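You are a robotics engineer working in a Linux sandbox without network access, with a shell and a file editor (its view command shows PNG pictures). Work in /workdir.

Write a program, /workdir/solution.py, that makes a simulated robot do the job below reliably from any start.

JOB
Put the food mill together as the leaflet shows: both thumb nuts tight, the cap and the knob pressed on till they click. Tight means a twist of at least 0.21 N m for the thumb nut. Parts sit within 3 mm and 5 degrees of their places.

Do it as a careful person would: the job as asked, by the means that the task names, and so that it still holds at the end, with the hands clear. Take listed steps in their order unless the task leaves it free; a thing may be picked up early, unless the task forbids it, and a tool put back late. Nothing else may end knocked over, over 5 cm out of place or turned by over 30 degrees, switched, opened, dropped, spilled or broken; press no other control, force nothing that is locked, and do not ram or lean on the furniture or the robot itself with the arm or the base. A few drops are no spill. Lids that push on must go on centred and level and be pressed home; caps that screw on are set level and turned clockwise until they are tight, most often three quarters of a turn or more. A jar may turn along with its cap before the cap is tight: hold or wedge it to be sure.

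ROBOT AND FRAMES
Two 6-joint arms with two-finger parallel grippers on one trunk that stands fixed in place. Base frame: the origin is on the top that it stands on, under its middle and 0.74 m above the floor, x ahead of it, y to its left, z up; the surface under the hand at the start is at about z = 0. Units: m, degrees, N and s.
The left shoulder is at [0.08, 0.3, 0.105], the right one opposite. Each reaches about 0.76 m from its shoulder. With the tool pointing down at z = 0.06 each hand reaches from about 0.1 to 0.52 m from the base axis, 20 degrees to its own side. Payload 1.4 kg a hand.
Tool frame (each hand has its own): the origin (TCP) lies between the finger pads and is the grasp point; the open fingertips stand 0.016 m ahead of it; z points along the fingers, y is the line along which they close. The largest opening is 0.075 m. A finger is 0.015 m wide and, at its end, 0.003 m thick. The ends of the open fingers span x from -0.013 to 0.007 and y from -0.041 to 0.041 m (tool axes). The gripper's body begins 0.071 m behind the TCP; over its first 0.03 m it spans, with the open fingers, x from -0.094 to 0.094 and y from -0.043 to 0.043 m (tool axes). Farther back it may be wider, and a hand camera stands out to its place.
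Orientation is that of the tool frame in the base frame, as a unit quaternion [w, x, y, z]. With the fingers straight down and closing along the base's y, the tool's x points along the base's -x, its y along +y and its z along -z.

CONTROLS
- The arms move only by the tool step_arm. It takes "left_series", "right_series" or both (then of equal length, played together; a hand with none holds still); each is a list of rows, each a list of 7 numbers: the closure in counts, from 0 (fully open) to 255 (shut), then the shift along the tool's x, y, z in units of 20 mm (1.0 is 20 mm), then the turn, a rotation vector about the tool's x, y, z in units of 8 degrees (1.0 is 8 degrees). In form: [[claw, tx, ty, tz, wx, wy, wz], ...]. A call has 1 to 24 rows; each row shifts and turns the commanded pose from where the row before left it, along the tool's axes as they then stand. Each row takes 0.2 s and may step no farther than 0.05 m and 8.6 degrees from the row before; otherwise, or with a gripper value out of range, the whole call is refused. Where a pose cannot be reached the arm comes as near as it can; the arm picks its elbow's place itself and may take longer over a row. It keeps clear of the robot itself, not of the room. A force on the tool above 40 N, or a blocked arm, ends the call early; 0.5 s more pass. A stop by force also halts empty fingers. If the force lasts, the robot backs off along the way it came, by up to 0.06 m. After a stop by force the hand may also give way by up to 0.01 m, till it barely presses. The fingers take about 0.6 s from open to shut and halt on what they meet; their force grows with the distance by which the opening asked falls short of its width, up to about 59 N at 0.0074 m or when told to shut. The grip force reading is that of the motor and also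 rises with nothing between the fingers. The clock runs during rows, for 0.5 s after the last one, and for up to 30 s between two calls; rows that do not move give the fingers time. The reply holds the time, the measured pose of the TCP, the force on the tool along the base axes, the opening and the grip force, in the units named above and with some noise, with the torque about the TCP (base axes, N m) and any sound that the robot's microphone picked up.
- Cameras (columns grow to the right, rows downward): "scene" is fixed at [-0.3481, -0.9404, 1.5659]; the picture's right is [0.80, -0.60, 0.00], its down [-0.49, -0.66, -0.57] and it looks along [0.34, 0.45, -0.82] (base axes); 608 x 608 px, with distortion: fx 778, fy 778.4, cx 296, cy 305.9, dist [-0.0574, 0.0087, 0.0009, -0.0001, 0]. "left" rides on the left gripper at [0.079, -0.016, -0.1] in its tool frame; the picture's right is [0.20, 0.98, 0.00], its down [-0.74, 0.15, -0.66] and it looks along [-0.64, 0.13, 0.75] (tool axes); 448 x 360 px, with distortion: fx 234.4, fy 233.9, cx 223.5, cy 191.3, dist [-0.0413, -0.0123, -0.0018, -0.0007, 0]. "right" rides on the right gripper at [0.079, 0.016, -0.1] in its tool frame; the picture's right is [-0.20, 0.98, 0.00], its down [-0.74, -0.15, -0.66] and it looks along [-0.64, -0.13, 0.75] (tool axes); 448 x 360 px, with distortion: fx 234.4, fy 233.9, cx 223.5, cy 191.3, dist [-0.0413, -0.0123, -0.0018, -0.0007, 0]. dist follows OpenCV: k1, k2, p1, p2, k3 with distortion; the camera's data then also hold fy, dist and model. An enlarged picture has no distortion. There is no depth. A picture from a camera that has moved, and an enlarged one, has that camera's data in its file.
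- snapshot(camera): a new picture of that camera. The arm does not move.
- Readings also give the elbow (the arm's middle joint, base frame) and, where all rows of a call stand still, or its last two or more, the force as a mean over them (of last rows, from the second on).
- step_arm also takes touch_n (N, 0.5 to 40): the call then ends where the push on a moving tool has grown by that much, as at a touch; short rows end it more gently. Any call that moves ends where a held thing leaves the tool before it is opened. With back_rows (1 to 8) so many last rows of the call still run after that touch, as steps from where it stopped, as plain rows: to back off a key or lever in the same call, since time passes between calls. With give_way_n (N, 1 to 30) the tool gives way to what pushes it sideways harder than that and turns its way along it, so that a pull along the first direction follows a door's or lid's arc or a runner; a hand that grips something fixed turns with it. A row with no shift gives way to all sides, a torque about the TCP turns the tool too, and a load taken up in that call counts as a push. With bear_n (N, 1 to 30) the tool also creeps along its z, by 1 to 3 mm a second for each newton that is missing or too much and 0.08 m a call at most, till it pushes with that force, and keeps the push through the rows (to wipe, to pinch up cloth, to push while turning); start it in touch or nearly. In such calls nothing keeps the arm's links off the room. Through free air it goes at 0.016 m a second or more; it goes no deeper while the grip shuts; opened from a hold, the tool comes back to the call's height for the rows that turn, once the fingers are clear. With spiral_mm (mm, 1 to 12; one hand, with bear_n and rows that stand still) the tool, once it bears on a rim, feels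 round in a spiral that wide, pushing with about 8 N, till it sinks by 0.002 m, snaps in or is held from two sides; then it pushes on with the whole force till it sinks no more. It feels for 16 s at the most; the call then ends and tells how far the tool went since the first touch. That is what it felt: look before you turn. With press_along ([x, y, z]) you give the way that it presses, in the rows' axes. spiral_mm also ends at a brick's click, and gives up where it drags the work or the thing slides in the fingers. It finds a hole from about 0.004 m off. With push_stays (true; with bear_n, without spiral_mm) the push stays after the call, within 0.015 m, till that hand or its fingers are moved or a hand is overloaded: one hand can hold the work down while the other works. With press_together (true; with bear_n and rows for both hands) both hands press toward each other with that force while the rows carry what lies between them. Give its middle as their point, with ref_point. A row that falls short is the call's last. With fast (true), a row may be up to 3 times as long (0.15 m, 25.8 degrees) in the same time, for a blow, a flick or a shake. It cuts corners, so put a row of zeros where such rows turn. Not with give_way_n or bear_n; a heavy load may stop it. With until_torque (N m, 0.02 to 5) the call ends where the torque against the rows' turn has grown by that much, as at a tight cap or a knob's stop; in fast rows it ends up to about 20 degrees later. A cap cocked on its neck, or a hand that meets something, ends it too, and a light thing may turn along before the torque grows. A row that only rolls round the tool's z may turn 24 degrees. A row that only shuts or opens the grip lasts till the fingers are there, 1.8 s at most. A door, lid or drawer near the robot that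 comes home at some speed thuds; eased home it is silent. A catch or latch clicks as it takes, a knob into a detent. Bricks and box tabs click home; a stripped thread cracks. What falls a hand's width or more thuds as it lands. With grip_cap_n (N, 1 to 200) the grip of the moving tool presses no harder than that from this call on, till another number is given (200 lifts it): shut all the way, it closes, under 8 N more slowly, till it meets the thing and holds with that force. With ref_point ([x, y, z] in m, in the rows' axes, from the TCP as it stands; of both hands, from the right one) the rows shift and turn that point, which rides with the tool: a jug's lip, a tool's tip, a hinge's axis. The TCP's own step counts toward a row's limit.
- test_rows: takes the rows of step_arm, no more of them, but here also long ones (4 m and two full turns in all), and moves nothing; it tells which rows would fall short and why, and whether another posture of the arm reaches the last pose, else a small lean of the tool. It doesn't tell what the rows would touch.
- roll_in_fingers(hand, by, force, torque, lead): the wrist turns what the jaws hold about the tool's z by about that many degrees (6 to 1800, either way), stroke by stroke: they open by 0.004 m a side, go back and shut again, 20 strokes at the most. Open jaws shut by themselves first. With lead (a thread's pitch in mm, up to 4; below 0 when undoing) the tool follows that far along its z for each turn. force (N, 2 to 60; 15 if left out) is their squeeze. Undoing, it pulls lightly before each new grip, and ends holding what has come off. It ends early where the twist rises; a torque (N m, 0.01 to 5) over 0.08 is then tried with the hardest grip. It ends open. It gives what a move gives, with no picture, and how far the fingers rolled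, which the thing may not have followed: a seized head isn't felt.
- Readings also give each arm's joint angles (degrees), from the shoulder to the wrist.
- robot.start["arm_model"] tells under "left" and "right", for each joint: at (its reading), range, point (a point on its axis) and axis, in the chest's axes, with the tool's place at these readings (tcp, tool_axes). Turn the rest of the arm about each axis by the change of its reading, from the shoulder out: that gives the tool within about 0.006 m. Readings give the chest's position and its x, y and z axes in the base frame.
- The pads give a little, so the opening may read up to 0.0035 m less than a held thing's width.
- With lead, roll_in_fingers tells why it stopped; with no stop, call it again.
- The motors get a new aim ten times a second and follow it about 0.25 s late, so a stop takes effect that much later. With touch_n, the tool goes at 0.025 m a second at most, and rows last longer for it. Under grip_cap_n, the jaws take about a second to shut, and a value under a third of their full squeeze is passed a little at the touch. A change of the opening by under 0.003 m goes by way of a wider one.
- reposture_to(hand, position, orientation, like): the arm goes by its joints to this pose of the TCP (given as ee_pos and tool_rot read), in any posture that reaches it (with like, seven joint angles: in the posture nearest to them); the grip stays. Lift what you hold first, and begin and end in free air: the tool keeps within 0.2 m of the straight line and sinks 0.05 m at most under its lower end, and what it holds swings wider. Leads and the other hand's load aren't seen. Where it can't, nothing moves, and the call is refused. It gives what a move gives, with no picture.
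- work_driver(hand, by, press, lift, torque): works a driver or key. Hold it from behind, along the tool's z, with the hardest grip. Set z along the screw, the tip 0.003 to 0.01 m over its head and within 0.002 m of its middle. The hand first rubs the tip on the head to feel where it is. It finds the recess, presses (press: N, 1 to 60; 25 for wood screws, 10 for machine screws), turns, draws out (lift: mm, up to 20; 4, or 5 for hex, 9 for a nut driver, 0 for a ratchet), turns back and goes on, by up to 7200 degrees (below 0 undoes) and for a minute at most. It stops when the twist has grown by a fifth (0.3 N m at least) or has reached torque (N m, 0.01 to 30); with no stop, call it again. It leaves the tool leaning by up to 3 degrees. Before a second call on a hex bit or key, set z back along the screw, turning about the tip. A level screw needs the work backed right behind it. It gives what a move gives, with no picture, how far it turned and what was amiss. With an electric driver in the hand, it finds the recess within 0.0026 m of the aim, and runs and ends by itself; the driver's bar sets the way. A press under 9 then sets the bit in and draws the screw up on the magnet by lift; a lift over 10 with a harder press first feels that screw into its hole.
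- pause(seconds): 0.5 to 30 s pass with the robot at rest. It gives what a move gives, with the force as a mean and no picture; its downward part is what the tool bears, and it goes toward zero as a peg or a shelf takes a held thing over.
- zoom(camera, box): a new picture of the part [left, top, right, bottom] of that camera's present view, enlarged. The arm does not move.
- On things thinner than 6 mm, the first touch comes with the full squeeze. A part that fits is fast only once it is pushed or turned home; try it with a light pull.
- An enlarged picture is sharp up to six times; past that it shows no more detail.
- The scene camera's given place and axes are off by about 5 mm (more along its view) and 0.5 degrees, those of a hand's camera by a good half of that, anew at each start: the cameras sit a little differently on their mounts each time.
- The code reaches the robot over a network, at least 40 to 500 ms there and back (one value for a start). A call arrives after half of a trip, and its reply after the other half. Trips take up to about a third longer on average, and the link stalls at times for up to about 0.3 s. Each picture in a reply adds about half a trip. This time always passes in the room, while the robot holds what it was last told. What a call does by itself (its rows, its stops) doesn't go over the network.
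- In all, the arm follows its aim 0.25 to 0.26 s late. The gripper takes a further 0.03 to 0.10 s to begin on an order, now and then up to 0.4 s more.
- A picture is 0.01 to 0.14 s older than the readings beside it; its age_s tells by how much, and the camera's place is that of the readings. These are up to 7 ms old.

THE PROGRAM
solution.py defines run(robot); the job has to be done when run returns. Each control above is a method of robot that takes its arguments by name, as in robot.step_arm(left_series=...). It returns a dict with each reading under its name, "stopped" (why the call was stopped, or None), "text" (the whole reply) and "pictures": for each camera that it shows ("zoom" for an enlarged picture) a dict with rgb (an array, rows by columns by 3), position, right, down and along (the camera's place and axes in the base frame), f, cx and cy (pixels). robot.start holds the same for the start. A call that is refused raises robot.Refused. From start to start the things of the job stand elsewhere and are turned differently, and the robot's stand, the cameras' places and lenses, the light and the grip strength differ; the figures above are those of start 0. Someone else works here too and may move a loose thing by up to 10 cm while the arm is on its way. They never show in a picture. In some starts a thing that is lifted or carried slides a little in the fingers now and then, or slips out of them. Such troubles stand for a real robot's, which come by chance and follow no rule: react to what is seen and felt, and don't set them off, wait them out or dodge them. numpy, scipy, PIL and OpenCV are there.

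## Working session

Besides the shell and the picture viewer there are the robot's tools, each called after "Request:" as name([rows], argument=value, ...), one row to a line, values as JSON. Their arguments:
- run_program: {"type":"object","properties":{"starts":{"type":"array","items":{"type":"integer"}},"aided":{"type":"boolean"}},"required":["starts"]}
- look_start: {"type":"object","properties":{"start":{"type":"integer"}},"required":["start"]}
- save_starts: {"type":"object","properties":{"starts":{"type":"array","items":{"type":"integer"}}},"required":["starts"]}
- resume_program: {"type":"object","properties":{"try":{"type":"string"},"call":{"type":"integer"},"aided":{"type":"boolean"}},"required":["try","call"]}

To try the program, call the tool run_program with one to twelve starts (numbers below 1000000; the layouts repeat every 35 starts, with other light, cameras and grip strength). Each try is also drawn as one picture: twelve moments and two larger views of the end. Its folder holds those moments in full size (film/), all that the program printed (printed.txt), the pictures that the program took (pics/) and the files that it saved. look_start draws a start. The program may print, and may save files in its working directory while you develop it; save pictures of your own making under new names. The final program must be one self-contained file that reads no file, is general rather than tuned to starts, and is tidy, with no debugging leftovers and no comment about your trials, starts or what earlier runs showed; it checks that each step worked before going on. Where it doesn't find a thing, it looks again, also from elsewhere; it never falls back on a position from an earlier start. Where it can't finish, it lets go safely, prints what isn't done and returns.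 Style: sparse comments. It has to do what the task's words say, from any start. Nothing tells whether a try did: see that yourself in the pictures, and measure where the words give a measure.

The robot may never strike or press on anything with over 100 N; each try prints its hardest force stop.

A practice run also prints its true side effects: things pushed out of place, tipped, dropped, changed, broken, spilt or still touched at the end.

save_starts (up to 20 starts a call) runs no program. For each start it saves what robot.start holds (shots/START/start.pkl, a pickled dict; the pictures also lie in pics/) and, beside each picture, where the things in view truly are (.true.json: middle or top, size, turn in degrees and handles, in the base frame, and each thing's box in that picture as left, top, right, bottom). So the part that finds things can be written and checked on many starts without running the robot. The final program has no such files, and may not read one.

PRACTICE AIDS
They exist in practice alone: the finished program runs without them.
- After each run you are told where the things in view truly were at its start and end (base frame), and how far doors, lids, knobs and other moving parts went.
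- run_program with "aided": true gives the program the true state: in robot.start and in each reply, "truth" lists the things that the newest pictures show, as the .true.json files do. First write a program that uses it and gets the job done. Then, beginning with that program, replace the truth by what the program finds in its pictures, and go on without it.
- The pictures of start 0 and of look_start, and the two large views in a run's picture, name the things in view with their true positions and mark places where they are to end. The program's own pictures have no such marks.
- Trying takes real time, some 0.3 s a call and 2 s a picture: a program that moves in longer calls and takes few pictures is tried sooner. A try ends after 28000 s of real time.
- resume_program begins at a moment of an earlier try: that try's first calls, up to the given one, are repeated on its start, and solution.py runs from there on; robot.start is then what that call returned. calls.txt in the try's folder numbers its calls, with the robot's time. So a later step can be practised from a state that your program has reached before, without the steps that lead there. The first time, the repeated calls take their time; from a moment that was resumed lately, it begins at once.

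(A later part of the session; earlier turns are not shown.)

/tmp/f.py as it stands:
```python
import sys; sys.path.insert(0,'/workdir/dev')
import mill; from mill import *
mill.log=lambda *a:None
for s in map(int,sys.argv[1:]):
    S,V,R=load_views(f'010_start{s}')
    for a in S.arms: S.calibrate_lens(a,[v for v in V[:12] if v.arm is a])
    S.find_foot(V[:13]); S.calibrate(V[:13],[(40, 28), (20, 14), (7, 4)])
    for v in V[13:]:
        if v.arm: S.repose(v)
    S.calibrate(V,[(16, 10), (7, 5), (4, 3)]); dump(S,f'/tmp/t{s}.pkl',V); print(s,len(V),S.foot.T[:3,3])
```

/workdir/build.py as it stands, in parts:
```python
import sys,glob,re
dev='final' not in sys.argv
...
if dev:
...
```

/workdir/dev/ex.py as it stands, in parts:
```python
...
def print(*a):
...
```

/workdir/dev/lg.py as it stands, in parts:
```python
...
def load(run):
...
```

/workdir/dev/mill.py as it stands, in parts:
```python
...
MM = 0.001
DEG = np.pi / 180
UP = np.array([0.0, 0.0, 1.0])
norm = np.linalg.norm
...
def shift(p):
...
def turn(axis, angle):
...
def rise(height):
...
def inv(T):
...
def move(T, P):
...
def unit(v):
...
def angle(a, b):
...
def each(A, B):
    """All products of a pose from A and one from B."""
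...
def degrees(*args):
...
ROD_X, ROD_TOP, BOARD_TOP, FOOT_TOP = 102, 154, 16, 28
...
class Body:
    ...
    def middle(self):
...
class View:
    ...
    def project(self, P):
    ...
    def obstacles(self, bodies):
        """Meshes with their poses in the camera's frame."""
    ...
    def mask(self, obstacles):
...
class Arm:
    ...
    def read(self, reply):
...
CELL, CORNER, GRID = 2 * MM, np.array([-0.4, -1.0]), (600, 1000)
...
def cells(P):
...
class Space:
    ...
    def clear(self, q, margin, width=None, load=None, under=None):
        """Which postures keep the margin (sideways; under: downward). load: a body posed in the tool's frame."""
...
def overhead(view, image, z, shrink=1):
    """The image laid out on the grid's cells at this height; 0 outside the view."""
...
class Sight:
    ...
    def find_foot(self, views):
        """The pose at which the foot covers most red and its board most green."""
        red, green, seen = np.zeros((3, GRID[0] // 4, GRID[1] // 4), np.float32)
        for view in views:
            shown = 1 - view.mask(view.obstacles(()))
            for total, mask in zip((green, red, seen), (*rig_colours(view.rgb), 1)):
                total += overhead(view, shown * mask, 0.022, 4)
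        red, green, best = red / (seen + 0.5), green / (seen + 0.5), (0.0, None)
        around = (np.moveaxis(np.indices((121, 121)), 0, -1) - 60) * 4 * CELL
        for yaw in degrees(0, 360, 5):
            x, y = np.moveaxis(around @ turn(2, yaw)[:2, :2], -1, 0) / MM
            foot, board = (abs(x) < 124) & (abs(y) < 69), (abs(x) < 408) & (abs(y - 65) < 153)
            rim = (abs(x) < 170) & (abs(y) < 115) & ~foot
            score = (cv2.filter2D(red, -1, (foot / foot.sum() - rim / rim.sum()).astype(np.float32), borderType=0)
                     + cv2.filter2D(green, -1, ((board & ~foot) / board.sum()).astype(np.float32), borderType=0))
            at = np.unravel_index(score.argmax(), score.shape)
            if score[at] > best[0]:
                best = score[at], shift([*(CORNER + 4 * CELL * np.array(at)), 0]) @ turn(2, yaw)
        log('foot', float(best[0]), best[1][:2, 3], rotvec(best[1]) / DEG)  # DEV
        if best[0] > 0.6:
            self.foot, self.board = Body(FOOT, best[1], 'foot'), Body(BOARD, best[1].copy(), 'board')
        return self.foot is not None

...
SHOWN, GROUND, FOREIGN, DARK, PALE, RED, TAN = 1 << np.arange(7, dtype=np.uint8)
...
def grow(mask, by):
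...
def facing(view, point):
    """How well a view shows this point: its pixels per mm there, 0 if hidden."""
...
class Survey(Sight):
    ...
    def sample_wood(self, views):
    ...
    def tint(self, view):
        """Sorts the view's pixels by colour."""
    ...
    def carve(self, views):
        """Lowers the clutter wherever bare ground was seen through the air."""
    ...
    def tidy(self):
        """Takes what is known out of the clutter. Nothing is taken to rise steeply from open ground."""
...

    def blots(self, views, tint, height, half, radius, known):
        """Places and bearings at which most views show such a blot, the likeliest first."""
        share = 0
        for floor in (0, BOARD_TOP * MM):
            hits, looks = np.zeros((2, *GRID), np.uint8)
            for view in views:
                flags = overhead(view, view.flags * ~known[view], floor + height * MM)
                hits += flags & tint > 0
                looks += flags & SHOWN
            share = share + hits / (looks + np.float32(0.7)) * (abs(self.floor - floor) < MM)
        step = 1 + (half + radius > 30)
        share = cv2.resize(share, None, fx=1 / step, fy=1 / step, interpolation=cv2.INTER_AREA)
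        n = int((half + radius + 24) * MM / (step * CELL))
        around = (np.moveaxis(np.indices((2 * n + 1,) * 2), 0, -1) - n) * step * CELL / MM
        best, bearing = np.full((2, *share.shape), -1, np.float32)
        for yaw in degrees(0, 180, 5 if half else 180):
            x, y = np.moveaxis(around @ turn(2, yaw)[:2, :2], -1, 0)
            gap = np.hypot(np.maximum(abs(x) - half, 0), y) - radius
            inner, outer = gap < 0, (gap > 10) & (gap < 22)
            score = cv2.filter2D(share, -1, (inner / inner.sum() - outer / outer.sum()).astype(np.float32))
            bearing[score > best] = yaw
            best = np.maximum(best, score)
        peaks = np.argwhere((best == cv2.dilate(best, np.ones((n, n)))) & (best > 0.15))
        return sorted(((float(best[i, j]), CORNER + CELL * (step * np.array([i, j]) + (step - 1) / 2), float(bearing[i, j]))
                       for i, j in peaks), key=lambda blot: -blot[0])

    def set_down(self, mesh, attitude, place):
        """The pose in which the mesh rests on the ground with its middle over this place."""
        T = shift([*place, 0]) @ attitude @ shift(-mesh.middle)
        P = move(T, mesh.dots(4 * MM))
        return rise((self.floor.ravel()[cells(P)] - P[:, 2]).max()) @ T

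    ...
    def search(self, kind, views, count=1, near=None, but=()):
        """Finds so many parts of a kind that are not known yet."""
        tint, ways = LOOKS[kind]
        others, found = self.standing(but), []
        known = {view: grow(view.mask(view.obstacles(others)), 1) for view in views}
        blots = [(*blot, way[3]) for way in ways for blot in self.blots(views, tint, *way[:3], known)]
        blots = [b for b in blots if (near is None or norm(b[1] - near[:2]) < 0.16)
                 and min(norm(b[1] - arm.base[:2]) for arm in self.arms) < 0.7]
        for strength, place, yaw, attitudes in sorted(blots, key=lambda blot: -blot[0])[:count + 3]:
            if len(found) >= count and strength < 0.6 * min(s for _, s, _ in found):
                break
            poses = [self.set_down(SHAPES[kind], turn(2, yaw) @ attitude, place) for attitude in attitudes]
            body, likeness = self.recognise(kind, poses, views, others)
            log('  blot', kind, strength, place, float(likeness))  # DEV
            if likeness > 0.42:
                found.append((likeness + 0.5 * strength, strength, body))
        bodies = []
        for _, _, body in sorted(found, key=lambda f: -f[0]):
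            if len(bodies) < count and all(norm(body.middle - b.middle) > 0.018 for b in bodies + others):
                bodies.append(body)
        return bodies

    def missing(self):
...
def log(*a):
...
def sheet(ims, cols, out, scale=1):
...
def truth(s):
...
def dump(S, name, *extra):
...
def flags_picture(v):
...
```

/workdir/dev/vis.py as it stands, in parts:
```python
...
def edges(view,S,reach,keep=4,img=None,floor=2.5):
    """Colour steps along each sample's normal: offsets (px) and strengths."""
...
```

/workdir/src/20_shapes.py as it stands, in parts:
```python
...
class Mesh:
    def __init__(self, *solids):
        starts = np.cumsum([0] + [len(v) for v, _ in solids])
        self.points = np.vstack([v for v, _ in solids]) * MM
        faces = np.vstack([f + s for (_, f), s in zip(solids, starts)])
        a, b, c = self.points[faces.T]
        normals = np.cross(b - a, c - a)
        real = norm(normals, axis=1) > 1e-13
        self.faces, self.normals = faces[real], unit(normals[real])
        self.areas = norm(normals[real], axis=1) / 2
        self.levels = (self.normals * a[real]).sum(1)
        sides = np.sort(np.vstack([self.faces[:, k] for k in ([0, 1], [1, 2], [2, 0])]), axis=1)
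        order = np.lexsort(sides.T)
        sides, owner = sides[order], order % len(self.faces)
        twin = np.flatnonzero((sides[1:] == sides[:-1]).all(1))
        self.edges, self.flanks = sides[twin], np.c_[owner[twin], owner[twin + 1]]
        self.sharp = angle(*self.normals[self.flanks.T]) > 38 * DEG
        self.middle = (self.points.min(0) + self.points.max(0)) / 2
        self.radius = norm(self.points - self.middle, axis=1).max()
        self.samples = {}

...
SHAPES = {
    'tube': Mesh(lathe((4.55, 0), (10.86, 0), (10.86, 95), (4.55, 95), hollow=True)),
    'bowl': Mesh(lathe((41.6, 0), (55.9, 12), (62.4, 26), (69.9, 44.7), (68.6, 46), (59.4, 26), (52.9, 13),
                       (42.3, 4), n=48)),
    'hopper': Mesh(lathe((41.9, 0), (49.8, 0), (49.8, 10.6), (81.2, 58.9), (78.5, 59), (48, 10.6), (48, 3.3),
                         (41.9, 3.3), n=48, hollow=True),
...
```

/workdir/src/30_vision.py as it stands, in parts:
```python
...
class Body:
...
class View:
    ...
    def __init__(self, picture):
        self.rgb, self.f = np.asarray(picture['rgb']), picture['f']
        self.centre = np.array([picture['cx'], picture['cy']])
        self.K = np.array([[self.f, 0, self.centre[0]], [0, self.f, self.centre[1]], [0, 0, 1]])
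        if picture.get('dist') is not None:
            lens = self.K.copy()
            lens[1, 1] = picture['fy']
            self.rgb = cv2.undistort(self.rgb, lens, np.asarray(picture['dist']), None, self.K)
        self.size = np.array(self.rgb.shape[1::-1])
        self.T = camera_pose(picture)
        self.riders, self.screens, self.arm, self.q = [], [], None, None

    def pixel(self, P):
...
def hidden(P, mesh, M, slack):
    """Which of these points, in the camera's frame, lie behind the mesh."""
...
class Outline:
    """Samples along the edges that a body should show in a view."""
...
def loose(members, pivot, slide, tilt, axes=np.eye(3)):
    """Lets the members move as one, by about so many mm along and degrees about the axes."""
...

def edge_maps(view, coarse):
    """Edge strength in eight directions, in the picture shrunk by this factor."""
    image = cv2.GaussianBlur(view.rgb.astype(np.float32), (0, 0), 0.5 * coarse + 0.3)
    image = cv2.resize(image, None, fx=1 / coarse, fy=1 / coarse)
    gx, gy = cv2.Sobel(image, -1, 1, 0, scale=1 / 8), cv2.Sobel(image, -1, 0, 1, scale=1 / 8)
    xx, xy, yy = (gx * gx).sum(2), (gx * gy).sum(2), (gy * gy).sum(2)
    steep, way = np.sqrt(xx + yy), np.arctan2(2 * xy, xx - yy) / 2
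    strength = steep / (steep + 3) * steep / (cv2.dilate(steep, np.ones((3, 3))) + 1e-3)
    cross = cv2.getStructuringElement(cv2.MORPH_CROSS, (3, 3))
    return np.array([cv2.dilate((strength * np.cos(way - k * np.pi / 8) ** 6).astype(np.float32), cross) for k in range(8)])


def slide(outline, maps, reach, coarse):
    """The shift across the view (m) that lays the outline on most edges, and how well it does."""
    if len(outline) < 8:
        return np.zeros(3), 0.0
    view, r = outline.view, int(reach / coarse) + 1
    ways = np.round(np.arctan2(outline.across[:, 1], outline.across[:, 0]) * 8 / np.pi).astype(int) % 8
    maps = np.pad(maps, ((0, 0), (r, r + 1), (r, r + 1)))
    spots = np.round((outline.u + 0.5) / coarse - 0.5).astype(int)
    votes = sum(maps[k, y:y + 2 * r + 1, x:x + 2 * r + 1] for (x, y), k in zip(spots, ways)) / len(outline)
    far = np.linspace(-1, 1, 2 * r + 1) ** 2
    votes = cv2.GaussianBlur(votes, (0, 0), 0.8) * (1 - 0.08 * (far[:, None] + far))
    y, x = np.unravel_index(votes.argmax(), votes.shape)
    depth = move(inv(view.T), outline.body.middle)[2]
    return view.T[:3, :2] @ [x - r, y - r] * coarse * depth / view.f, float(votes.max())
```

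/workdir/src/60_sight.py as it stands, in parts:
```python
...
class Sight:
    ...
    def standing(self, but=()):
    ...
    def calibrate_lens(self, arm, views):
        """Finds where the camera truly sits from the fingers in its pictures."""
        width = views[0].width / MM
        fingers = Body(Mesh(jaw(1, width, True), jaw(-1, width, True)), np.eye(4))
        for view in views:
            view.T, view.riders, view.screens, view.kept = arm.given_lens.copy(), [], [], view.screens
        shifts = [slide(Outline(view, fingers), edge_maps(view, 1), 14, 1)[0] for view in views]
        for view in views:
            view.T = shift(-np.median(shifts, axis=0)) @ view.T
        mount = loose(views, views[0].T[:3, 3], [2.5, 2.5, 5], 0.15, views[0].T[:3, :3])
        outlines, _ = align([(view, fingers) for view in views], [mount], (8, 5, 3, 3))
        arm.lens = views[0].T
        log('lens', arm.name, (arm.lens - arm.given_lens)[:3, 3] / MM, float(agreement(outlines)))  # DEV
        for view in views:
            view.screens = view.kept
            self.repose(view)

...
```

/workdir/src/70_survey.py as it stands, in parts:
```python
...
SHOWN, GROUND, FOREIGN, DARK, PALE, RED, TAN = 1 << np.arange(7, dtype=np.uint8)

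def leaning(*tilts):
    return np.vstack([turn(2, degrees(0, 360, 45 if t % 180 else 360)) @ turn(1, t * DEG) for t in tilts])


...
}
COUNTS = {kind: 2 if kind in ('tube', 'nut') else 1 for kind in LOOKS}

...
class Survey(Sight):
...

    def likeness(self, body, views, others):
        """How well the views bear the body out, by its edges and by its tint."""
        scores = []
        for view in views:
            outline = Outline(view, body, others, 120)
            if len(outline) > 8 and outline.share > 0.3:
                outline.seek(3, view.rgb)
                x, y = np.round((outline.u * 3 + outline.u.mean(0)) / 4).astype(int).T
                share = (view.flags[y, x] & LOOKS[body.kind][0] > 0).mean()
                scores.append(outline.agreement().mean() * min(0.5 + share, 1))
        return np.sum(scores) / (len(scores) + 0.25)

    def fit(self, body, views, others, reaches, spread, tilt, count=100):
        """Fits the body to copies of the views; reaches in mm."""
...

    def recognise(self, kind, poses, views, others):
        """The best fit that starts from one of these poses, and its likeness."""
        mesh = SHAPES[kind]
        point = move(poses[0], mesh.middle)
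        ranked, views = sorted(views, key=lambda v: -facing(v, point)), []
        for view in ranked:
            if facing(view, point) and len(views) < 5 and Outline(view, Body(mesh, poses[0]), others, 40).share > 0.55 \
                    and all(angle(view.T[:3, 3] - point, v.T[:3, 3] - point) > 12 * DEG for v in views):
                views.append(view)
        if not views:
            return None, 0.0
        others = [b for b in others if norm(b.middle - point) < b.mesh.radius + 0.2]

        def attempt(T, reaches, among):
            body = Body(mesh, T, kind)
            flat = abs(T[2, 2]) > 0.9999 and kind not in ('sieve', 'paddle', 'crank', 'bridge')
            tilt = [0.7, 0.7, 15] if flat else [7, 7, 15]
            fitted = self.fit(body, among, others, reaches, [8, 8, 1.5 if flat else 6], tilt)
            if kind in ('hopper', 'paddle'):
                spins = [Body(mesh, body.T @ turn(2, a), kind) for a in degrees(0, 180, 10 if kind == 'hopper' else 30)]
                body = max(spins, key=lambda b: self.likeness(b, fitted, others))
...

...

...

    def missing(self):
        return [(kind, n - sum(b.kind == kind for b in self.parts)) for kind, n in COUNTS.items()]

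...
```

```bash
cd /workdir && python3 - <<'E'
import re
p='src/70_survey.py'; s=open(p).read()
old=s[s.index("    def blots(self"):s.index("    def set_down(self")]
new='''    def shares(self, views, flag, height):
        """Per cell: the share of the views that show this flag at this height over the ground."""
        share = 0
        for floor in (0, BOARD_TOP * MM):
            hits, looks = np.zeros((2, *GRID), np.uint8)
            for view in views:
                flags = overhead(view, view.unknown, floor + height)
                hits += flags & flag > 0
                looks += flags & SHOWN
            share = share + hits / (looks + np.float32(0.7)) * (abs(self.floor - floor) < MM)
        return share

    def blots(self, views, bare, tint, height, half, radius):
        """Places and bearings at which most views show such a blot amid bare ground."""
        step = 1 + (half + radius > 30)
        share, bare = (cv2.resize(np.float32(m), None, fx=1 / step, fy=1 / step, interpolation=cv2.INTER_AREA)
                       for m in (self.shares(views, tint, height * MM), bare))
        n = int((half + radius + 24) * MM / (step * CELL))
        around = (np.moveaxis(np.indices((2 * n + 1,) * 2), 0, -1) - n) * step * CELL / MM
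        best, bearing = np.full((2, *share.shape), -1, np.float32)
        for yaw in degrees(0, 180, 5 if half else 180):
            x, y = np.moveaxis(around @ turn(2, yaw)[:2, :2], -1, 0)
            gap = np.hypot(np.maximum(abs(x) - half, 0), y) - radius
            inner, outer = (np.float32(m / m.sum()) for m in (gap < 0, (gap > 10) & (gap < 22)))
            score = cv2.filter2D(share, -1, inner - outer) * np.minimum(cv2.filter2D(bare, -1, outer) / 0.4, 1)
            bearing[score > best] = yaw
            best = np.maximum(best, score)
        peaks = np.argwhere((best == cv2.dilate(best, np.ones((n, n)))) & (best > 0.15))
        return [(float(best[i, j]), CORNER + CELL * (step * np.array([i, j]) + (step - 1) / 2), float(bearing[i, j]))
                for i, j in peaks]

'''
s=s.replace(old,new)
old=s[s.index("        known = {view: grow(view.mask"):s.index("        for strength, place, yaw, attitudes in sorted")]
new='''        for view in views:
            view.unknown = view.flags * ~grow(view.mask(view.obstacles(others)), 1)
        bare = grow(self.shares(views, GROUND, 0) > 0.2, 1)
        blots = [(*blot, way[3]) for way in ways for blot in self.blots(views, bare, tint, *way[:3])]
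        blots = [b for b in blots if (near is None or norm(b[1] - near[:2]) < 0.16)
                 and (abs((b[1] - self.board.middle[:2]) @ self.board.T[:2, :2]) < [0.62, 0.33]).all()]
'''
s=s.replace(old,new)
open(p,'w').write(s)
E
python3 build.py lib; cat > /tmp/g.py <<'E'
import sys; sys.path.insert(0,'/workdir/dev')
import mill; from mill import *
lines=[]
mill.log=lambda *a:lines.append(' '.join(f'{x:.2f}' if isinstance(x,float) else str(x) for x in a))
for s in map(int,sys.argv[1:]):
    S,V=pickle.load(open(f'/tmp/t{s}.pkl','rb')); t0=time.process_time(); lines.clear()
    S.sample_wood(V); S.carve([S.tint(v) for v in V]); T=truth(s); out=[]
    for kind,n in S.missing():
        t=time.process_time(); B=S.search(kind,V,n); S.parts+=B
        for b in B:
            c=[x for x in T if x['kind']==kind]; x=min(c,key=lambda x:norm(b.middle-x['centre'])) if c else None
            out.append(f"{kind}:{(np.round((b.middle-x['centre'])*1000).astype(int).tolist() if x else b.middle)} t{np.degrees(angle(b.T[:3,2],UP)):.0f}/{x['tilt'] if x else '?'}")
        if len(B)<n: out.append(kind+' MISSING')
    S.tidy(); print(s,f'{time.process_time()-t0:.0f}s',' | '.join(out),flush=True); open(f'/tmp/g{s}.txt','w').write('\n'.join(lines)); dump(S,f'/tmp/u{s}.pkl',V)
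E
(python3 /tmp/g.py 1 2 4 5 6 & python3 /tmp/g.py 8 15 18 19; wait)
```

```text
1323 lines
8 43s bowl:[0, -3, 2] t1/0 | bridge:[1, -2, -8] t4/0 | hopper:[1, -2, -4] t1/0 | sieve:[2, -1, -1] t2/0 | paddle:[2, 0, 1] t2/0 | tube:[0, -3, 0] t1/0 | tube:[1, -2, -1] t1/0 | crank:[-1, -3, -8] t1/0 | knob:[-2, -3, 4] t1/0 | bush:[61, -15, -21] t97/0 | nut:[0, -4, 1] t0/0 | nut:[-2, -3, 3] t89/90 | cap:[-1, -4, 2] t0/0
1 50s bowl:[0, -1, 1] t1/0 | bridge:[1, 3, -3] t105/0 | hopper:[-1, 1, -1] t1/0 | sieve:[-2, 1, 1] t0/0 | paddle:[4, -11, 5] t18/10 | tube:[1, -1, 1] t1/0 | tube:[0, 0, -1] t0/0 | crank:[1, -1, -7] t8/0 | knob:[ 0.201 -0.244  0.038] t1/? | bush:[0, 3, -1] t1/0 | nut:[-1, -1, 2] t3/0 | nut:[0, -3, -1] t1/0 | cap:[1, -3, 2] t0/0
2 41s bowl:[1, -3, 0] t0/0 | bridge:[4, -4, -8] t9/0 | hopper:[4, -1, -3] t1/0 | sieve:[3, 4, 0] t1/0 | paddle:[-2, -2, -8] t7/5 | tube:[3, -2, 0] t0/0 | tube:[2, -1, -2] t0/0 | crank:[0, -2, -3] t2/0 | knob:[2, -2, 2] t0/0 | bush:[1, -1, 1] t1/0 | nut:[1, -3, 1] t1/0 | nut:[1, -6, 1] t0/0 | cap:[0, -2, -1] t0/0
15 55s bowl:[-1, -1, 0] t0/0 | bridge:[0, 1, -3] t22/0 | hopper:[2, 0, -3] t1/0 | sieve:[1, -1, 0] t1/0 | paddle MISSING | tube:[-1, -2, 0] t1/0 | tube:[-1, -2, -1] t1/0 | crank:[-3, -2, -8] t5/0 | knob:[-4, -4, 3] t78/79 | bush:[-3, -3, 5] t91/90 | nut:[-3, -3, 4] t0/0 | nut:[-119, 443, 1] t1/0 | cap:[-2, -3, 3] t180/180
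4 40s bowl:[-2, -2, 2] t1/0 | bridge:[2, -4, -4] t6/0 | hopper:[3, 0, -3] t1/0 | sieve:[0, -2, 1] t1/0 | paddle:[2, -2, -1] t0/0 | tube:[-1, -2, 1] t1/0 | tube:[-1, -2, 0] t1/0 | crank:[0, -3, -11] t5/0 | knob:[-1, -3, 2] t1/0 | bush:[-2, -3, 1] t1/0 | nut:[-1, -3, 3] t1/0 | nut:[-2, -3, 2] t33/34 | cap:[-2, -3, 1] t180/180
18 47s bowl:[-1, 1, 0] t0/0 | bridge:[1, -2, -10] t4/0 | hopper:[-1, 1, -3] t1/0 | sieve:[-2, 1, -1] t15/16 | paddle:[0, 0, 2] t0/0 | tube:[0, 1, 0] t0/0 | tube:[1, 1, -1] t0/0 | crank:[-2, 2, -10] t1/0 | knob:[-1, -1, 3] t1/0 | bush:[8, -6, 6] t91/90 | nut:[0, -3, -1] t1/0 | nut:[-103, 100, 1] t0/0 | cap:[2, 1, 5] t84/0
5 42s bowl:[1, 0, 3] t0/0 | bridge:[1, -3, -8] t5/0 | hopper:[2, -1, -2] t0/0 | sieve:[4, -1, -19] t167/14 | paddle:[0, -2, 1] t7/7 | tube:[2, -2, -2] t0/0 | tube:[1, -2, 0] t1/0 | crank:[-4, 3, -9] t71/0 | knob:[1, -1, 2] t1/0 | bush:[1, -3, 3] t89/90 | nut:[1, -1, 1] t1/0 | nut:[0, -4, 2] t34/36 | cap:[0, -3, 1] t0/0
19 48s bowl:[0, -3, 1] t1/0 | bridge:[1, -2, -1] t1/0 | hopper:[1, 0, -2] t0/0 | sieve:[0, -1, 2] t12/13 | paddle MISSING | tube:[1, -2, 0] t1/0 | tube:[1, -2, -1] t1/0 | crank:[-1, -3, -6] t8/0 | knob:[1, -3, 2] t1/0 | bush:[0, -2, 4] t91/90 | nut:[1, -3, 2] t1/0 | nut:[0, -3, 0] t0/0 | cap:[0, -3, 1] t0/0
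6 50s bowl:[-1, -3, 1] t1/0 | bridge:[2, 0, -8] t12/0 | hopper:[0, -1, -1] t1/0 | sieve:[0, -1, 1] t17/19 | paddle:[-1, -2, 1] t1/0 | tube:[0, -3, 0] t1/0 | tube:[1, -2, -2] t0/0 | crank:[-1, -4, -7] t4/0 | knob:[2, -4, -1] t1/0 | bush:[1, -1, 0] t1/0 | nut:[0, -4, -1] t13/0 | nut:[4, -3, 0] t23/0 | cap:[3, -4, -3] t0/0
```

```bash
cd /workdir && grep -E "paddle|nut" /tmp/g15.txt; echo; grep -E "nut|bush|cap" /tmp/g18.txt; echo; grep -E "paddle" /tmp/g19.txt; echo; grep bush /tmp/g8.txt; python3 - <<'E'
import sys; sys.path.insert(0,'/workdir/dev')
from mill import *
for s in (15,18,19,8):
    print(s,[(t['kind'],t['centre'],t['tilt']) for t in truth(s) if t['kind'] in('paddle','nut','bush','cap')])
E
```

```text
  blot paddle 0.49 [0.141 0.061] 0.24
  blot paddle 0.22 [ 0.157 -0.295] 0.16
  blot paddle 0.20 [ 0.245 -0.727] 0.27
  blot paddle 0.20 [ 0.205 -0.467] 0.19
  blot nut 0.74 [ 0.262 -0.742] 0.90
  blot nut 0.58 [ 0.144 -0.294] 0.87
  blot nut 0.47 [0.136 0.066] 0.48
  blot nut 0.44 [0.38 0.09] 0.29
  blot nut 0.43 [0.15 0.04] 0.26

  blot bush 0.46 [ 0.514 -0.274] 0.43
  blot bush 0.45 [0.08 0.37] 0.29
  blot bush 0.44 [ 0.506 -0.202] 0.45
  blot bush 0.44 [0.23  0.274] 0.17
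  blot nut 0.82 [ 0.22  -0.512] 0.92
  blot nut 0.64 [ 0.116 -0.41 ] 0.84
  blot nut 0.40 [ 0.342 -0.344] 0.27
  blot cap 0.72 [ 0.114 -0.236] 0.86

  blot paddle 0.48 [0.149 0.121] 0.32
  blot paddle 0.32 [ 0.473 -0.703] 0.36
  blot paddle 0.24 [ 0.017 -0.375] 0.20
  blot paddle 0.20 [ 0.249 -0.731] 0.18

  blot bush 0.48 [ 0.53  -0.394] 0.59
  blot bush 0.45 [ 0.522 -0.25 ] 0.43
  blot bush 0.39 [ 0.524 -0.292] 0.52
  blot bush 0.38 [0.232 0.072] 0.22
15 [('paddle', [0.132, 0.067, 0.045], 9), ('bush', [0.131, -0.598, 0.011], 90), ('nut', [0.264, -0.735, 0.009], 0), ('cap', [0.38, -0.71, 0.009], 180)]
18 [('paddle', [0.122, 0.024, 0.043], 0), ('bush', [0.494, -0.197, 0.011], 90), ('nut', [0.22, -0.506, 0.009], 0), ('cap', [0.113, -0.236, 0.009], 0)]
19 [('paddle', [0.136, 0.121, 0.051], 20), ('bush', [0.145, -0.536, 0.011], 90), ('nut', [0.45, -0.702, 0.009], 0), ('nut', [0.257, -0.723, 0.009], 0), ('cap', [0.108, -0.526, 0.009], 0)]
8 [('paddle', [0.208, 0.13, 0.059], 0), ('bush', [0.472, -0.379, 0.03], 0), ('nut', [0.436, -0.701, 0.009], 0), ('nut', [0.138, -0.563, 0.015], 90), ('cap', [0.245, -0.654, 0.025], 0)]
```

```bash
cd /workdir && cat > /tmp/h.py <<'E'
import sys; sys.path.insert(0,'/workdir/dev')
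import mill; from mill import *
ims=[]
for s,kind,r in ((8,'bush',.05),(18,'bush',.05),(15,'paddle',.08),(19,'paddle',.08)):
    S,V=pickle.load(open(f'/tmp/u{s}.pkl','rb')); p=np.array([t for t in truth(s) if t['kind']==kind][0]['centre'])
    W=sorted(V,key=lambda v:-facing(v,p))[:4]
    for v in W:
        u=v.project(p); k=r*v.f/norm(v.T[:3,3]-p); M=np.array([[80/k,0,80-u[0]*80/k],[0,80/k,80-u[1]*80/k]])
        ims+=[cv2.warpAffine(v.rgb,M,(160,160)),cv2.warpAffine(flags_picture(v),M,(160,160),flags=0)]
sheet(ims,8,'/tmp/o.png')
E
python3 /tmp/h.py
```

```text
(no output)
```

View /tmp/o.png

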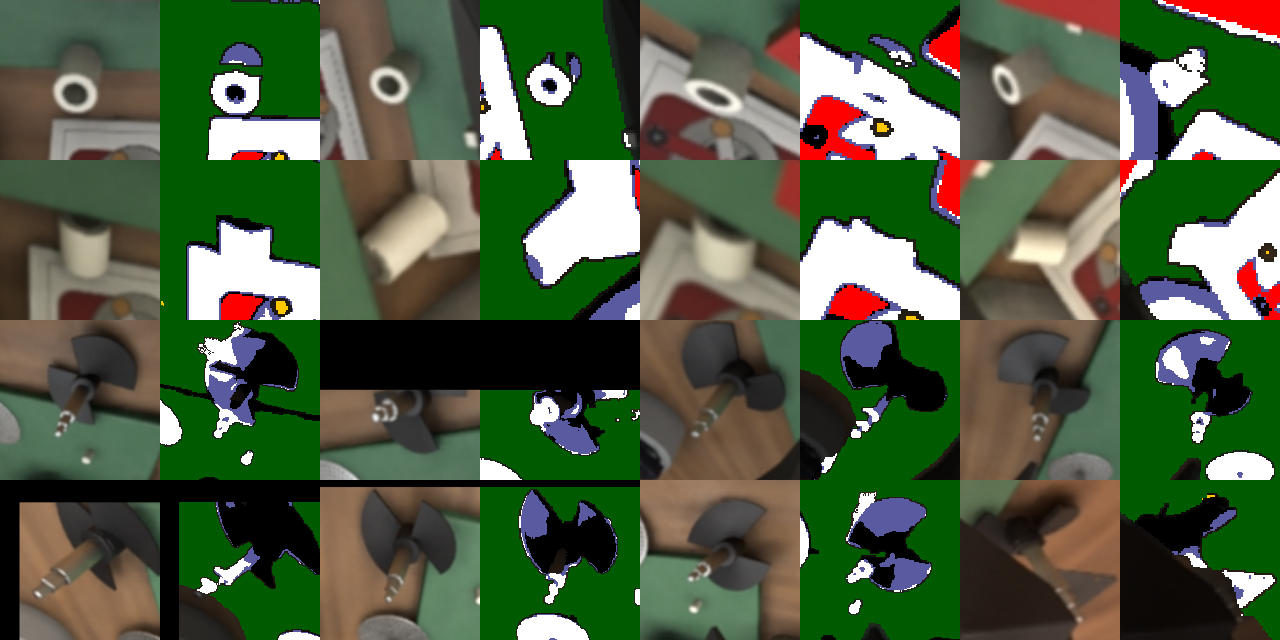

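```bash
cd /workdir && python3 - <<'E'
p='src/30_vision.py'; s=open(p).read()
old=s[s.index("def edge_maps("):]
new='''def edge_maps(view, coarse):
    """Edge strength in eight directions, in the picture shrunk by this factor."""
    if coarse not in view.maps:
        image = cv2.GaussianBlur(view.rgb.astype(np.float32), (0, 0), 0.5 * coarse + 0.3)
        image = cv2.resize(image, None, fx=1 / coarse, fy=1 / coarse)
        gx, gy = cv2.Sobel(image, -1, 1, 0, scale=1 / 8), cv2.Sobel(image, -1, 0, 1, scale=1 / 8)
        xx, xy, yy = (gx * gx).sum(2), (gx * gy).sum(2), (gy * gy).sum(2)
        steep, way = np.sqrt(xx + yy), np.arctan2(2 * xy, xx - yy) / 2
        strength = 255 * steep / (steep + 3) * steep / (cv2.dilate(steep, np.ones((3, 3))) + 1e-3)
        maps = [np.uint8(strength * np.cos(way - k * np.pi / 8) ** 6) for k in range(8)]
        view.maps[coarse] = np.array([np.maximum(m, cv2.dilate(m, np.ones((3, 3))) // 4 * 3) for m in maps])
    return view.maps[coarse]


SIDES = unit(np.c_[turn(2, np.arange(240) * 2.39996)[:, :2, 0], np.tan(np.arcsin(np.linspace(-0.995, 0.995, 240)))])


def contour(mesh, side):
    """Points on the edges that the mesh shows to this side, and the edges' directions."""
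    if side not in mesh.contours:
        eye = mesh.middle + 0.25 * SIDES[side]
        front = (mesh.normals @ eye > mesh.levels)[mesh.flanks]
        a, b = mesh.points[mesh.edges[(front[:, 0] != front[:, 1]) | (mesh.sharp & front[:, 0])].T]
        length = norm(np.cross(b - a, SIDES[side]), axis=1)
        at = np.linspace(0.003, 0.997, 160) * length.sum()
        k = np.searchsorted(np.cumsum(length), at)
        P = b[k] + ((np.cumsum(length)[k] - at) / length[k])[:, None] * (a - b)[k]
        keep = np.flatnonzero(~hidden(P - eye, mesh, shift(-eye), 0.4 * MM))
        keep = keep[np.linspace(0, len(keep) - 1, 48).astype(int)]
        mesh.contours[side] = P[keep], unit(b - a)[k[keep]]
    return mesh.contours[side]


def votes(view, mesh, poses, shifts, grain, covered=None):
    """For each pose and shift: how much of the mesh's contour lies on edges, to about this grain."""
    middle, M = move(poses[0], mesh.middle), inv(view.T) @ poses
    coarse = int(np.clip(np.round(grain * view.f / norm(view.T[:3, 3] - middle) / 1.3), 1, 8))
    maps = edge_maps(view, coarse)
    if covered is not None:
        maps = np.where(cv2.resize(np.uint8(covered), maps.shape[:0:-1], interpolation=cv2.INTER_NEAREST), np.uint8(50), maps)
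    sides, which = np.unique(((inv(M)[:, :3, 3] - mesh.middle) @ SIDES.T).argmax(1), return_inverse=True)
    P, ways = np.swapaxes([contour(mesh, side) for side in sides], 0, 1)[:, which]
    u = view.pixel(move(M, P))
    along = view.pixel(move(M, P + MM * ways)) - u
    ways = np.round(np.arctan2(along[..., 0], -along[..., 1]) * 8 / np.pi).astype(np.int32) % 8
    steps = np.round((view.project(middle + shifts) - view.project(middle)) / coarse).astype(np.int32).clip(-99, 99)
    rim = 2 * abs(steps).max() + 2
    maps = np.pad(maps, ((0, 0), (rim, rim), (rim, rim)), constant_values=50)
    _, rows, columns = maps.shape
    u = np.clip(np.round((u + 0.5) / coarse - 0.5) + rim, rim // 2, [columns - rim // 2 - 1, rows - rim // 2 - 1]).astype(np.int32)
    at, steps = (ways * rows + u[..., 1]) * columns + u[..., 0], steps[:, 1] * columns + steps[:, 0]
    total = np.zeros((len(poses), len(steps)), np.uint16)
    for point in at.T:
        total += maps.take(point[:, None] + steps)
    return total / np.float32(255 * at.shape[1])


def lattice(reach, step, heights=(0,)):
    """Shifts within a disc, at each of these heights."""
    line = np.arange(-round(reach / step), round(reach / step) + 1) * step
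    return np.array([[x, y, z] for x in line for y in line for z in heights if np.hypot(x, y) < reach + step / 2])
'''
s=s.replace(old,new)
s=s.replace("self.riders, self.screens, self.arm, self.q = [], [], None, None","self.riders, self.screens, self.arm, self.q, self.maps = [], [], None, None, {}")
open(p,'w').write(s)
p='src/20_shapes.py'; s=open(p).read()
s=s.replace("self.samples = {}","self.samples, self.contours = {}, {}")
open(p,'w').write(s)
p='src/60_sight.py'; s=open(p).read()
old=s[s.index("        shifts = [slide("):s.index("        mount = loose(views")]
new='''        shifts = lattice(6 * MM, 0.5 * MM) @ arm.given_lens[:3, :3].T
        best = sum(votes(view, fingers.mesh, fingers.T[None], shifts, 0.5 * MM) for view in views).argmax()
        for view in views:
            view.T = shift(-shifts[best]) @ view.T
'''
s=s.replace(old,new)
open(p,'w').write(s)

p='src/70_survey.py'; s=open(p).read()
old=s[s.index("def leaning("):s.index("COUNTS =")]
new='''def leaning(tilts, step=15, spins=(0,)):
    """Attitudes with these tilts toward all sides, about a step apart, each at these spins (degrees)."""
    counts = [max(round(360 * np.sin(tilt * DEG) / step), 1) for tilt in tilts]
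    sides = [turn(2, np.arange(n) * 2 * np.pi / n) for n in counts]
    leans = np.vstack([Z @ turn(1, tilt * DEG) @ inv(Z) for Z, tilt in zip(sides, tilts)])
    return each(leans, turn(2, np.multiply(spins, DEG)))


def rolled(rolls, yaws):
    return each(turn(2, np.multiply(yaws, DEG)), turn(0, np.multiply(rolls, DEG)))


# Per kind: its tint and, for each way to lie, the blot that it makes (height, half length, radius in mm) and its attitudes.
LOOKS = {
    'bowl': (PALE, [(38, 0, 60, leaning([0, 8], 8))]),
    'bridge': (RED, [(15, 104, 12, rolled([0, 90], np.arange(-6, 7, 1.5)))]),
    'hopper': (FOREIGN, [(52, 0, 72, leaning([0, 9], 9, range(0, 180, 4)))]),
    'sieve': (PALE, [(4, 0, 44, leaning([0, 7, 14, 21, 153], 7))]),
    'paddle': (DARK, [(10, 0, 34, leaning([0, 8, 16, 24, 32, 62], 9, range(0, 180, 12)))]),
    'tube': (DARK, [(60, 0, 10, leaning([0])), (11, 38, 10, turn(2, degrees(-10, 11, 4)) @ turn(1, np.pi / 2))]),
    'crank': (PALE, [(18, 30, 11, rolled([0, 90, -90], np.r_[-15:16:5, 165:196:5]))]),
    'knob': (TAN, [(20, 0, 12, leaning([0, 79, 180]))]),
    'bush': (PALE, [(13, 0, 11, leaning([0, 35, 90]))]),
    'nut': (DARK, [(10, 0, 12, leaning([0, 18, 35, 90, 145, 180], 18))]),
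    'cap': (RED, [(9, 0, 10, leaning([0, 35, 90, 180], 20))]),
}
'''
s=s.replace(old,new)
s=s.replace("score = cv2.filter2D(share, -1, inner - outer) * np.minimum(cv2.filter2D(bare, -1, outer) / 0.4, 1)","score = cv2.filter2D(share, -1, inner - 0.7 * outer) * np.minimum(cv2.filter2D(bare, -1, outer) / 0.4, 1)")
s=s.replace("peaks = np.argwhere((best == cv2.dilate(best, np.ones((n, n)))) & (best > 0.15))","apart = 2 * int((half + radius) * MM / (step * CELL)) + 1\n        peaks = np.argwhere((best == cv2.dilate(best, np.ones((apart, apart)))) & (best > 0.12))")
old=s[s.index("    def set_down(self"):s.index("    def likeness(self")]
s=s.replace(old,'')
old=s[s.index("    def recognise(self"):s.index("    def missing(self")]
new='''    def witnesses(self, views, kind, point, others, most=5):
        """The views that show such a part here best, from different sides."""
        probe, chosen = Body(SHAPES[kind], shift(point - SHAPES[kind].middle)), []
        for view in sorted(views, key=lambda v: -facing(v, point)):
            if facing(view, point) and len(chosen) < most \\
                    and all(angle(view.T[:3, 3] - point, v.T[:3, 3] - point) > 12 * DEG for v in chosen) \\
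                    and Outline(view, probe, others, 40).share > 0.55:
                chosen.append(view)
        return chosen

    def guesses(self, kind, attitudes, place, views):
        """The likeliest poses for a part that lies near this place, with their votes."""
        mesh = SHAPES[kind]
        grain = (3 if mesh.radius > 0.04 else 2) * MM
        poses = shift([*place, 0]) @ attitudes @ shift(-mesh.middle)
        poses = rise(-(poses[:, 2, :3] @ mesh.points.T).min(1) - poses[:, 2, 3]) @ poses
        ground = self.floor.ravel()[cells(place + lattice(mesh.radius + 0.01, mesh.radius / 3)[:, :2])]
        heights = np.arange(ground.min(), ground.max() + (0.013 if kind in ('bridge', 'crank') else MM), 4 * MM)
        shifts = lattice(6 * grain, grain, heights)
        score = np.mean([votes(v, mesh, poses, shifts, grain, v.unknown & SHOWN == 0) for v in views], axis=0)
        best, out = score.max(1), []
        for k in np.argsort(-best)[:40]:
            if len(out) < 4 and all(angle(poses[k, :3, 2], T[:3, 2]) > 12 * DEG for _, T in out):
                out.append((float(best[k]), shift(shifts[score[k].argmax()]) @ poses[k]))
        return [guess for guess in out if guess[0] > 0.8 * out[0][0]]

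    def recognise(self, kind, poses, views, others):
        """The best fit that starts from one of these poses, and its likeness."""
        tried = []
        for T in poses:
            body = Body(SHAPES[kind], T, kind)
            near = [b for b in others if norm(b.middle - body.middle) < b.mesh.radius + 0.2]
            tried.append((body, self.likeness(body, self.fit(body, views, near, (4, 2.5, 1.2), 3, 3), near)))
        return max(tried, key=lambda found: found[1])

    def search(self, kind, views, count=1, near=None, but=()):
        """Finds so many parts of a kind that are not known yet."""
        tint, ways = LOOKS[kind]
        others, suspects, found = self.standing(but), [], []
        for view in views:
            view.unknown = view.flags * ~grow(view.mask(view.obstacles(others)), 1)
        bare = grow(self.shares(views, GROUND, 0) > 0.2, 1)
        blots = [(*blot, way) for way in ways for blot in self.blots(views, bare, tint, *way[:3])]
        blots = [b for b in blots if (near is None or norm(b[1] - near[:2]) < 0.16)
                 and (abs((b[1] - self.board.middle[:2]) @ self.board.T[:2, :2]) < [0.62, 0.33]).all()]
        blots.sort(key=lambda blot: -blot[0])
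        for strength, place, yaw, (height, *_, attitudes) in blots[:4 if SHAPES[kind].radius > 0.04 else 20]:
            if sum(s[0] > 0.5 + 0.3 * strength for s in suspects) >= count + 1 or strength < 0.25 * blots[0][0]:
                break
            among = self.witnesses(views, kind, np.r_[place, self.floor.ravel()[cells(place)] + height * MM], others)
            if among:
                guesses = self.guesses(kind, turn(2, yaw) @ attitudes, place, among)
                suspects.append((guesses[0][0] + 0.3 * strength, strength, [T for _, T in guesses], among))
        for score, strength, poses, among in sorted(suspects, key=lambda s: -s[0])[:count + 2]:
            body, likeness = self.recognise(kind, poses, among, others)
            log('  blot', kind, strength, body.middle, score - 0.3 * strength, float(likeness), len(among), len(suspects))  # DEV
            if likeness > 0.42:
                found.append((likeness + 0.3 * strength, body))
        bodies = []
        for _, body in sorted(found, key=lambda f: -f[0]):
            if len(bodies) < count and all(norm(body.middle - b.middle) > 0.018 for b in bodies + others):
                bodies.append(body)
        return bodies

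'''
s=s.replace(old,new)
open(p,'w').write(s)
E
python3 build.py lib; (python3 /tmp/f.py 1 2 4 5 6 & python3 /tmp/f.py 8 15 18 19; wait) >/dev/null;  (python3 /tmp/g.py 1 2 4 5 6 & python3 /tmp/g.py 8 15 18 19; wait)
```

```text
1375 lines
1 43s bowl:[-1, -2, 1] t1/0 | bridge:[0, 2, -1] t1/0 | hopper:[-3, 1, -2] t0/0 | sieve:[-2, 0, 1] t1/0 | paddle:[-3, 0, 4] t8/10 | tube:[0, -1, 0] t0/0 | tube:[0, -3, -1] t0/0 | crank:[0, -2, 0] t1/0 | knob:[ 0.2   -0.244  0.038] t1/? | bush:[396, 295, 6] t35/0 | nut:[-2, -2, 2] t10/0 | nut:[-1, -2, 3] t5/0 | cap:[0, -2, 2] t28/0
8 48s bowl:[0, -2, 2] t1/0 | bridge:[1, -1, -2] t1/0 | hopper:[-2, -2, -1] t1/0 | sieve:[2, -1, 0] t0/0 | paddle:[2, -3, 1] t1/0 | tube:[1, -3, 0] t1/0 | tube:[0, -3, -1] t1/0 | crank:[0, -3, 0] t1/0 | knob:[-1, -3, 4] t1/0 | bush:[49, 255, -13] t33/0 | nut:[0, -3, 1] t1/0 | nut:[0, -4, 1] t89/90 | cap:[-1, -4, 1] t1/0
2 44s bowl:[1, -3, 1] t0/0 | bridge:[3, -4, -2] t2/0 | hopper:[3, -1, -2] t1/0 | sieve:[5, 1, 0] t0/0 | paddle:[3, 0, -1] t5/5 | tube:[3, -1, -1] t0/0 | tube:[3, 0, -2] t0/0 | crank:[0, -2, -3] t1/0 | knob:[0, -6, 1] t0/0 | bush:[1, -1, 1] t1/0 | nut:[1, -4, 1] t6/0 | nut:[1, -5, 0] t1/0 | cap:[0, -3, -2] t2/0
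15 46s bowl:[-1, -1, 0] t0/0 | bridge:[0, 0, -2] t0/0 | hopper:[2, -1, -2] t0/0 | sieve:[1, -1, -1] t1/0 | paddle:[2, -2, 1] t7/9 | tube:[-1, -2, 0] t1/0 | tube:[-1, -3, -2] t1/0 | crank:[-2, -4, 0] t1/0 | knob:[-2, -3, 4] t79/79 | bush:[-2, -3, 3] t92/90 | nut:[-4, -3, 4] t10/0 | nut:[-119, 443, 2] t1/0 | cap:[-2, -3, 2] t179/180
4 47s bowl:[-1, -2, 2] t1/0 | bridge:[0, -2, -1] t2/0 | hopper:[1, -1, -2] t1/0 | sieve:[0, -2, 1] t1/0 | paddle:[2, -1, 0] t0/0 | tube:[-1, -2, 1] t1/0 | tube:[-1, -2, 0] t1/0 | crank:[-1, -3, 1] t1/0 | knob:[-1, -3, 2] t1/0 | bush:[-1, -3, 0] t1/0 | nut:[-1, -3, 3] t5/0 | nut:[-1, -3, 2] t33/34 | cap:[-2, -4, 3] t1/180
18 43s bowl:[1, 0, -1] t0/0 | bridge:[0, 0, -1] t1/0 | hopper:[-1, 2, -3] t1/0 | sieve:[-2, 2, -1] t15/16 | paddle:[0, 0, 2] t0/0 | tube:[1, 1, -1] t0/0 | tube:[0, 1, -1] t0/0 | crank:[1, 0, -3] t1/0 | knob:[-1, -1, 3] t1/0 | bush:[6, 1, 10] t41/90 | nut:[0, -3, -1] t4/0 | nut:[-103, 100, 1] t0/0 | cap:[3, 1, 4] t89/0
5 41s bowl:[2, 1, 3] t0/0 | bridge:[4, -2, -3] t2/0 | hopper:[2, -1, -2] t0/0 | sieve:[-1, -1, 1] t14/14 | paddle:[-1, -2, 0] t7/7 | tube:[2, 0, -1] t0/0 | tube:[3, -3, -2] t1/0 | crank:[0, -3, 0] t1/0 | knob:[2, -1, 1] t1/0 | bush:[0, -3, 2] t89/90 | nut:[1, 0, 1] t0/0 | nut:[1, -3, 0] t20/36 | cap:[1, -3, 0] t1/0
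19 44s bowl:[0, -3, 1] t1/0 | bridge:[1, -2, -1] t1/0 | hopper:[0, 0, -2] t0/0 | sieve:[-1, -1, 2] t12/13 | paddle:[-1, -2, 3] t20/20 | tube:[1, -2, 0] t1/0 | tube:[1, -2, -1] t1/0 | crank:[1, -3, -1] t3/0 | knob:[1, -3, 1] t2/0 | bush:[0, -3, 3] t89/90 | nut:[0, -3, 2] t2/0 | nut:[1, -4, 0] t0/0 | cap:[-1, -4, 1] t1/0
6 39s bowl:[-1, -1, 0] t1/0 | bridge:[-1, -2, 0] t1/0 | hopper:[0, 0, -1] t1/0 | sieve:[-1, 0, 1] t17/19 | paddle:[-2, 0, 2] t0/0 | tube:[-1, -1, -1] t1/0 | tube:[0, -2, -2] t0/0 | crank:[1, -3, -3] t2/0 | knob:[0, -3, -1] t2/0 | bush:[-3, -4, -1] t1/0 | nut:[-2, -2, 0] t1/0 | nut:[0, -2, -1] t1/0 | cap:[2, -5, -3] t1/0
```

```bash
cd /workdir; for s in 1 8 18 6; do echo $s; grep -E "bush" /tmp/g$s.txt; done; grep -h -E "nut|cap|knob" /tmp/g{1,4,18}.txt
```

```text
1
  blot bush 0.67 [0.122 0.021 0.013] 0.57 0.75 5 20
  blot bush 0.49 [0.518 0.315 0.02 ] 0.46 0.82 4 20
  blot bush 0.44 [0.505 0.16  0.021] 0.47 0.69 5 20
8
  blot bush 0.44 [ 0.53  -0.014  0.019] 0.44 0.72 5 20
  blot bush 0.39 [ 0.521 -0.124  0.017] 0.43 0.79 5 20
  blot bush 0.47 [ 0.528 -0.058  0.019] 0.38 0.66 5 20
18
  blot bush 0.58 [ 0.5   -0.196  0.021] 0.45 0.64 5 20
  blot bush 0.56 [ 0.502 -0.066  0.017] 0.36 0.51 5 20
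  blot bush 0.52 [0.524 0.185 0.01 ] 0.37 0.61 5 20
6
  blot bush 0.61 [ 0.174 -0.651  0.029] 0.55 0.81 5 20
  blot bush 0.47 [ 0.512 -0.139  0.019] 0.42 0.70 5 20
  blot bush 0.46 [ 0.512 -0.102  0.017] 0.42 0.71 5 20
  blot knob 0.71 [ 0.2   -0.244  0.038] 0.48 0.90 5 1
  blot nut 0.72 [ 0.108 -0.121  0.012] 0.50 0.83 5 20
  blot nut 0.70 [ 0.414 -0.399  0.011] 0.49 0.85 5 20
  blot nut 0.45 [ 0.032 -0.386  0.015] 0.34 0.51 1 20
  blot nut 0.53 [ 0.494 -0.399  0.013] 0.31 0.37 5 20
  blot cap 0.80 [ 0.182 -0.366  0.027] 0.54 0.79 5 1
  blot knob 0.76 [ 0.216 -0.575  0.039] 0.54 0.88 5 1
  blot nut 0.80 [ 0.409 -0.72   0.012] 0.56 0.94 5 14
  blot nut 0.84 [ 0.152 -0.501  0.014] 0.46 0.83 5 14
  blot nut 0.45 [ 0.485 -0.663  0.02 ] 0.36 0.47 5 14
  blot nut 0.52 [ 0.489 -0.467  0.012] 0.34 0.47 5 14
  blot cap 0.86 [ 0.12  -0.63   0.012] 0.62 0.94 5 2
  blot cap 0.28 [0.362 0.173 0.019] 0.29 0.44 5 2
  blot knob 0.75 [ 0.134 -0.127  0.024] 0.41 0.90 5 1
  blot nut 0.83 [ 0.22  -0.509  0.008] 0.50 0.93 5 14
  blot nut 0.64 [ 0.117 -0.406  0.01 ] 0.50 0.84 2 14
  blot nut 0.29 [ 0.488 -0.299  0.013] 0.37 0.40 3 14
  blot nut 0.32 [ 0.481 -0.482  0.021] 0.36 0.32 5 14
  blot cap 0.74 [ 0.116 -0.235  0.013] 0.47 0.85 3 2
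  blot cap 0.20 [0.409 0.051 0.028] 0.28 0.39 5 2
```

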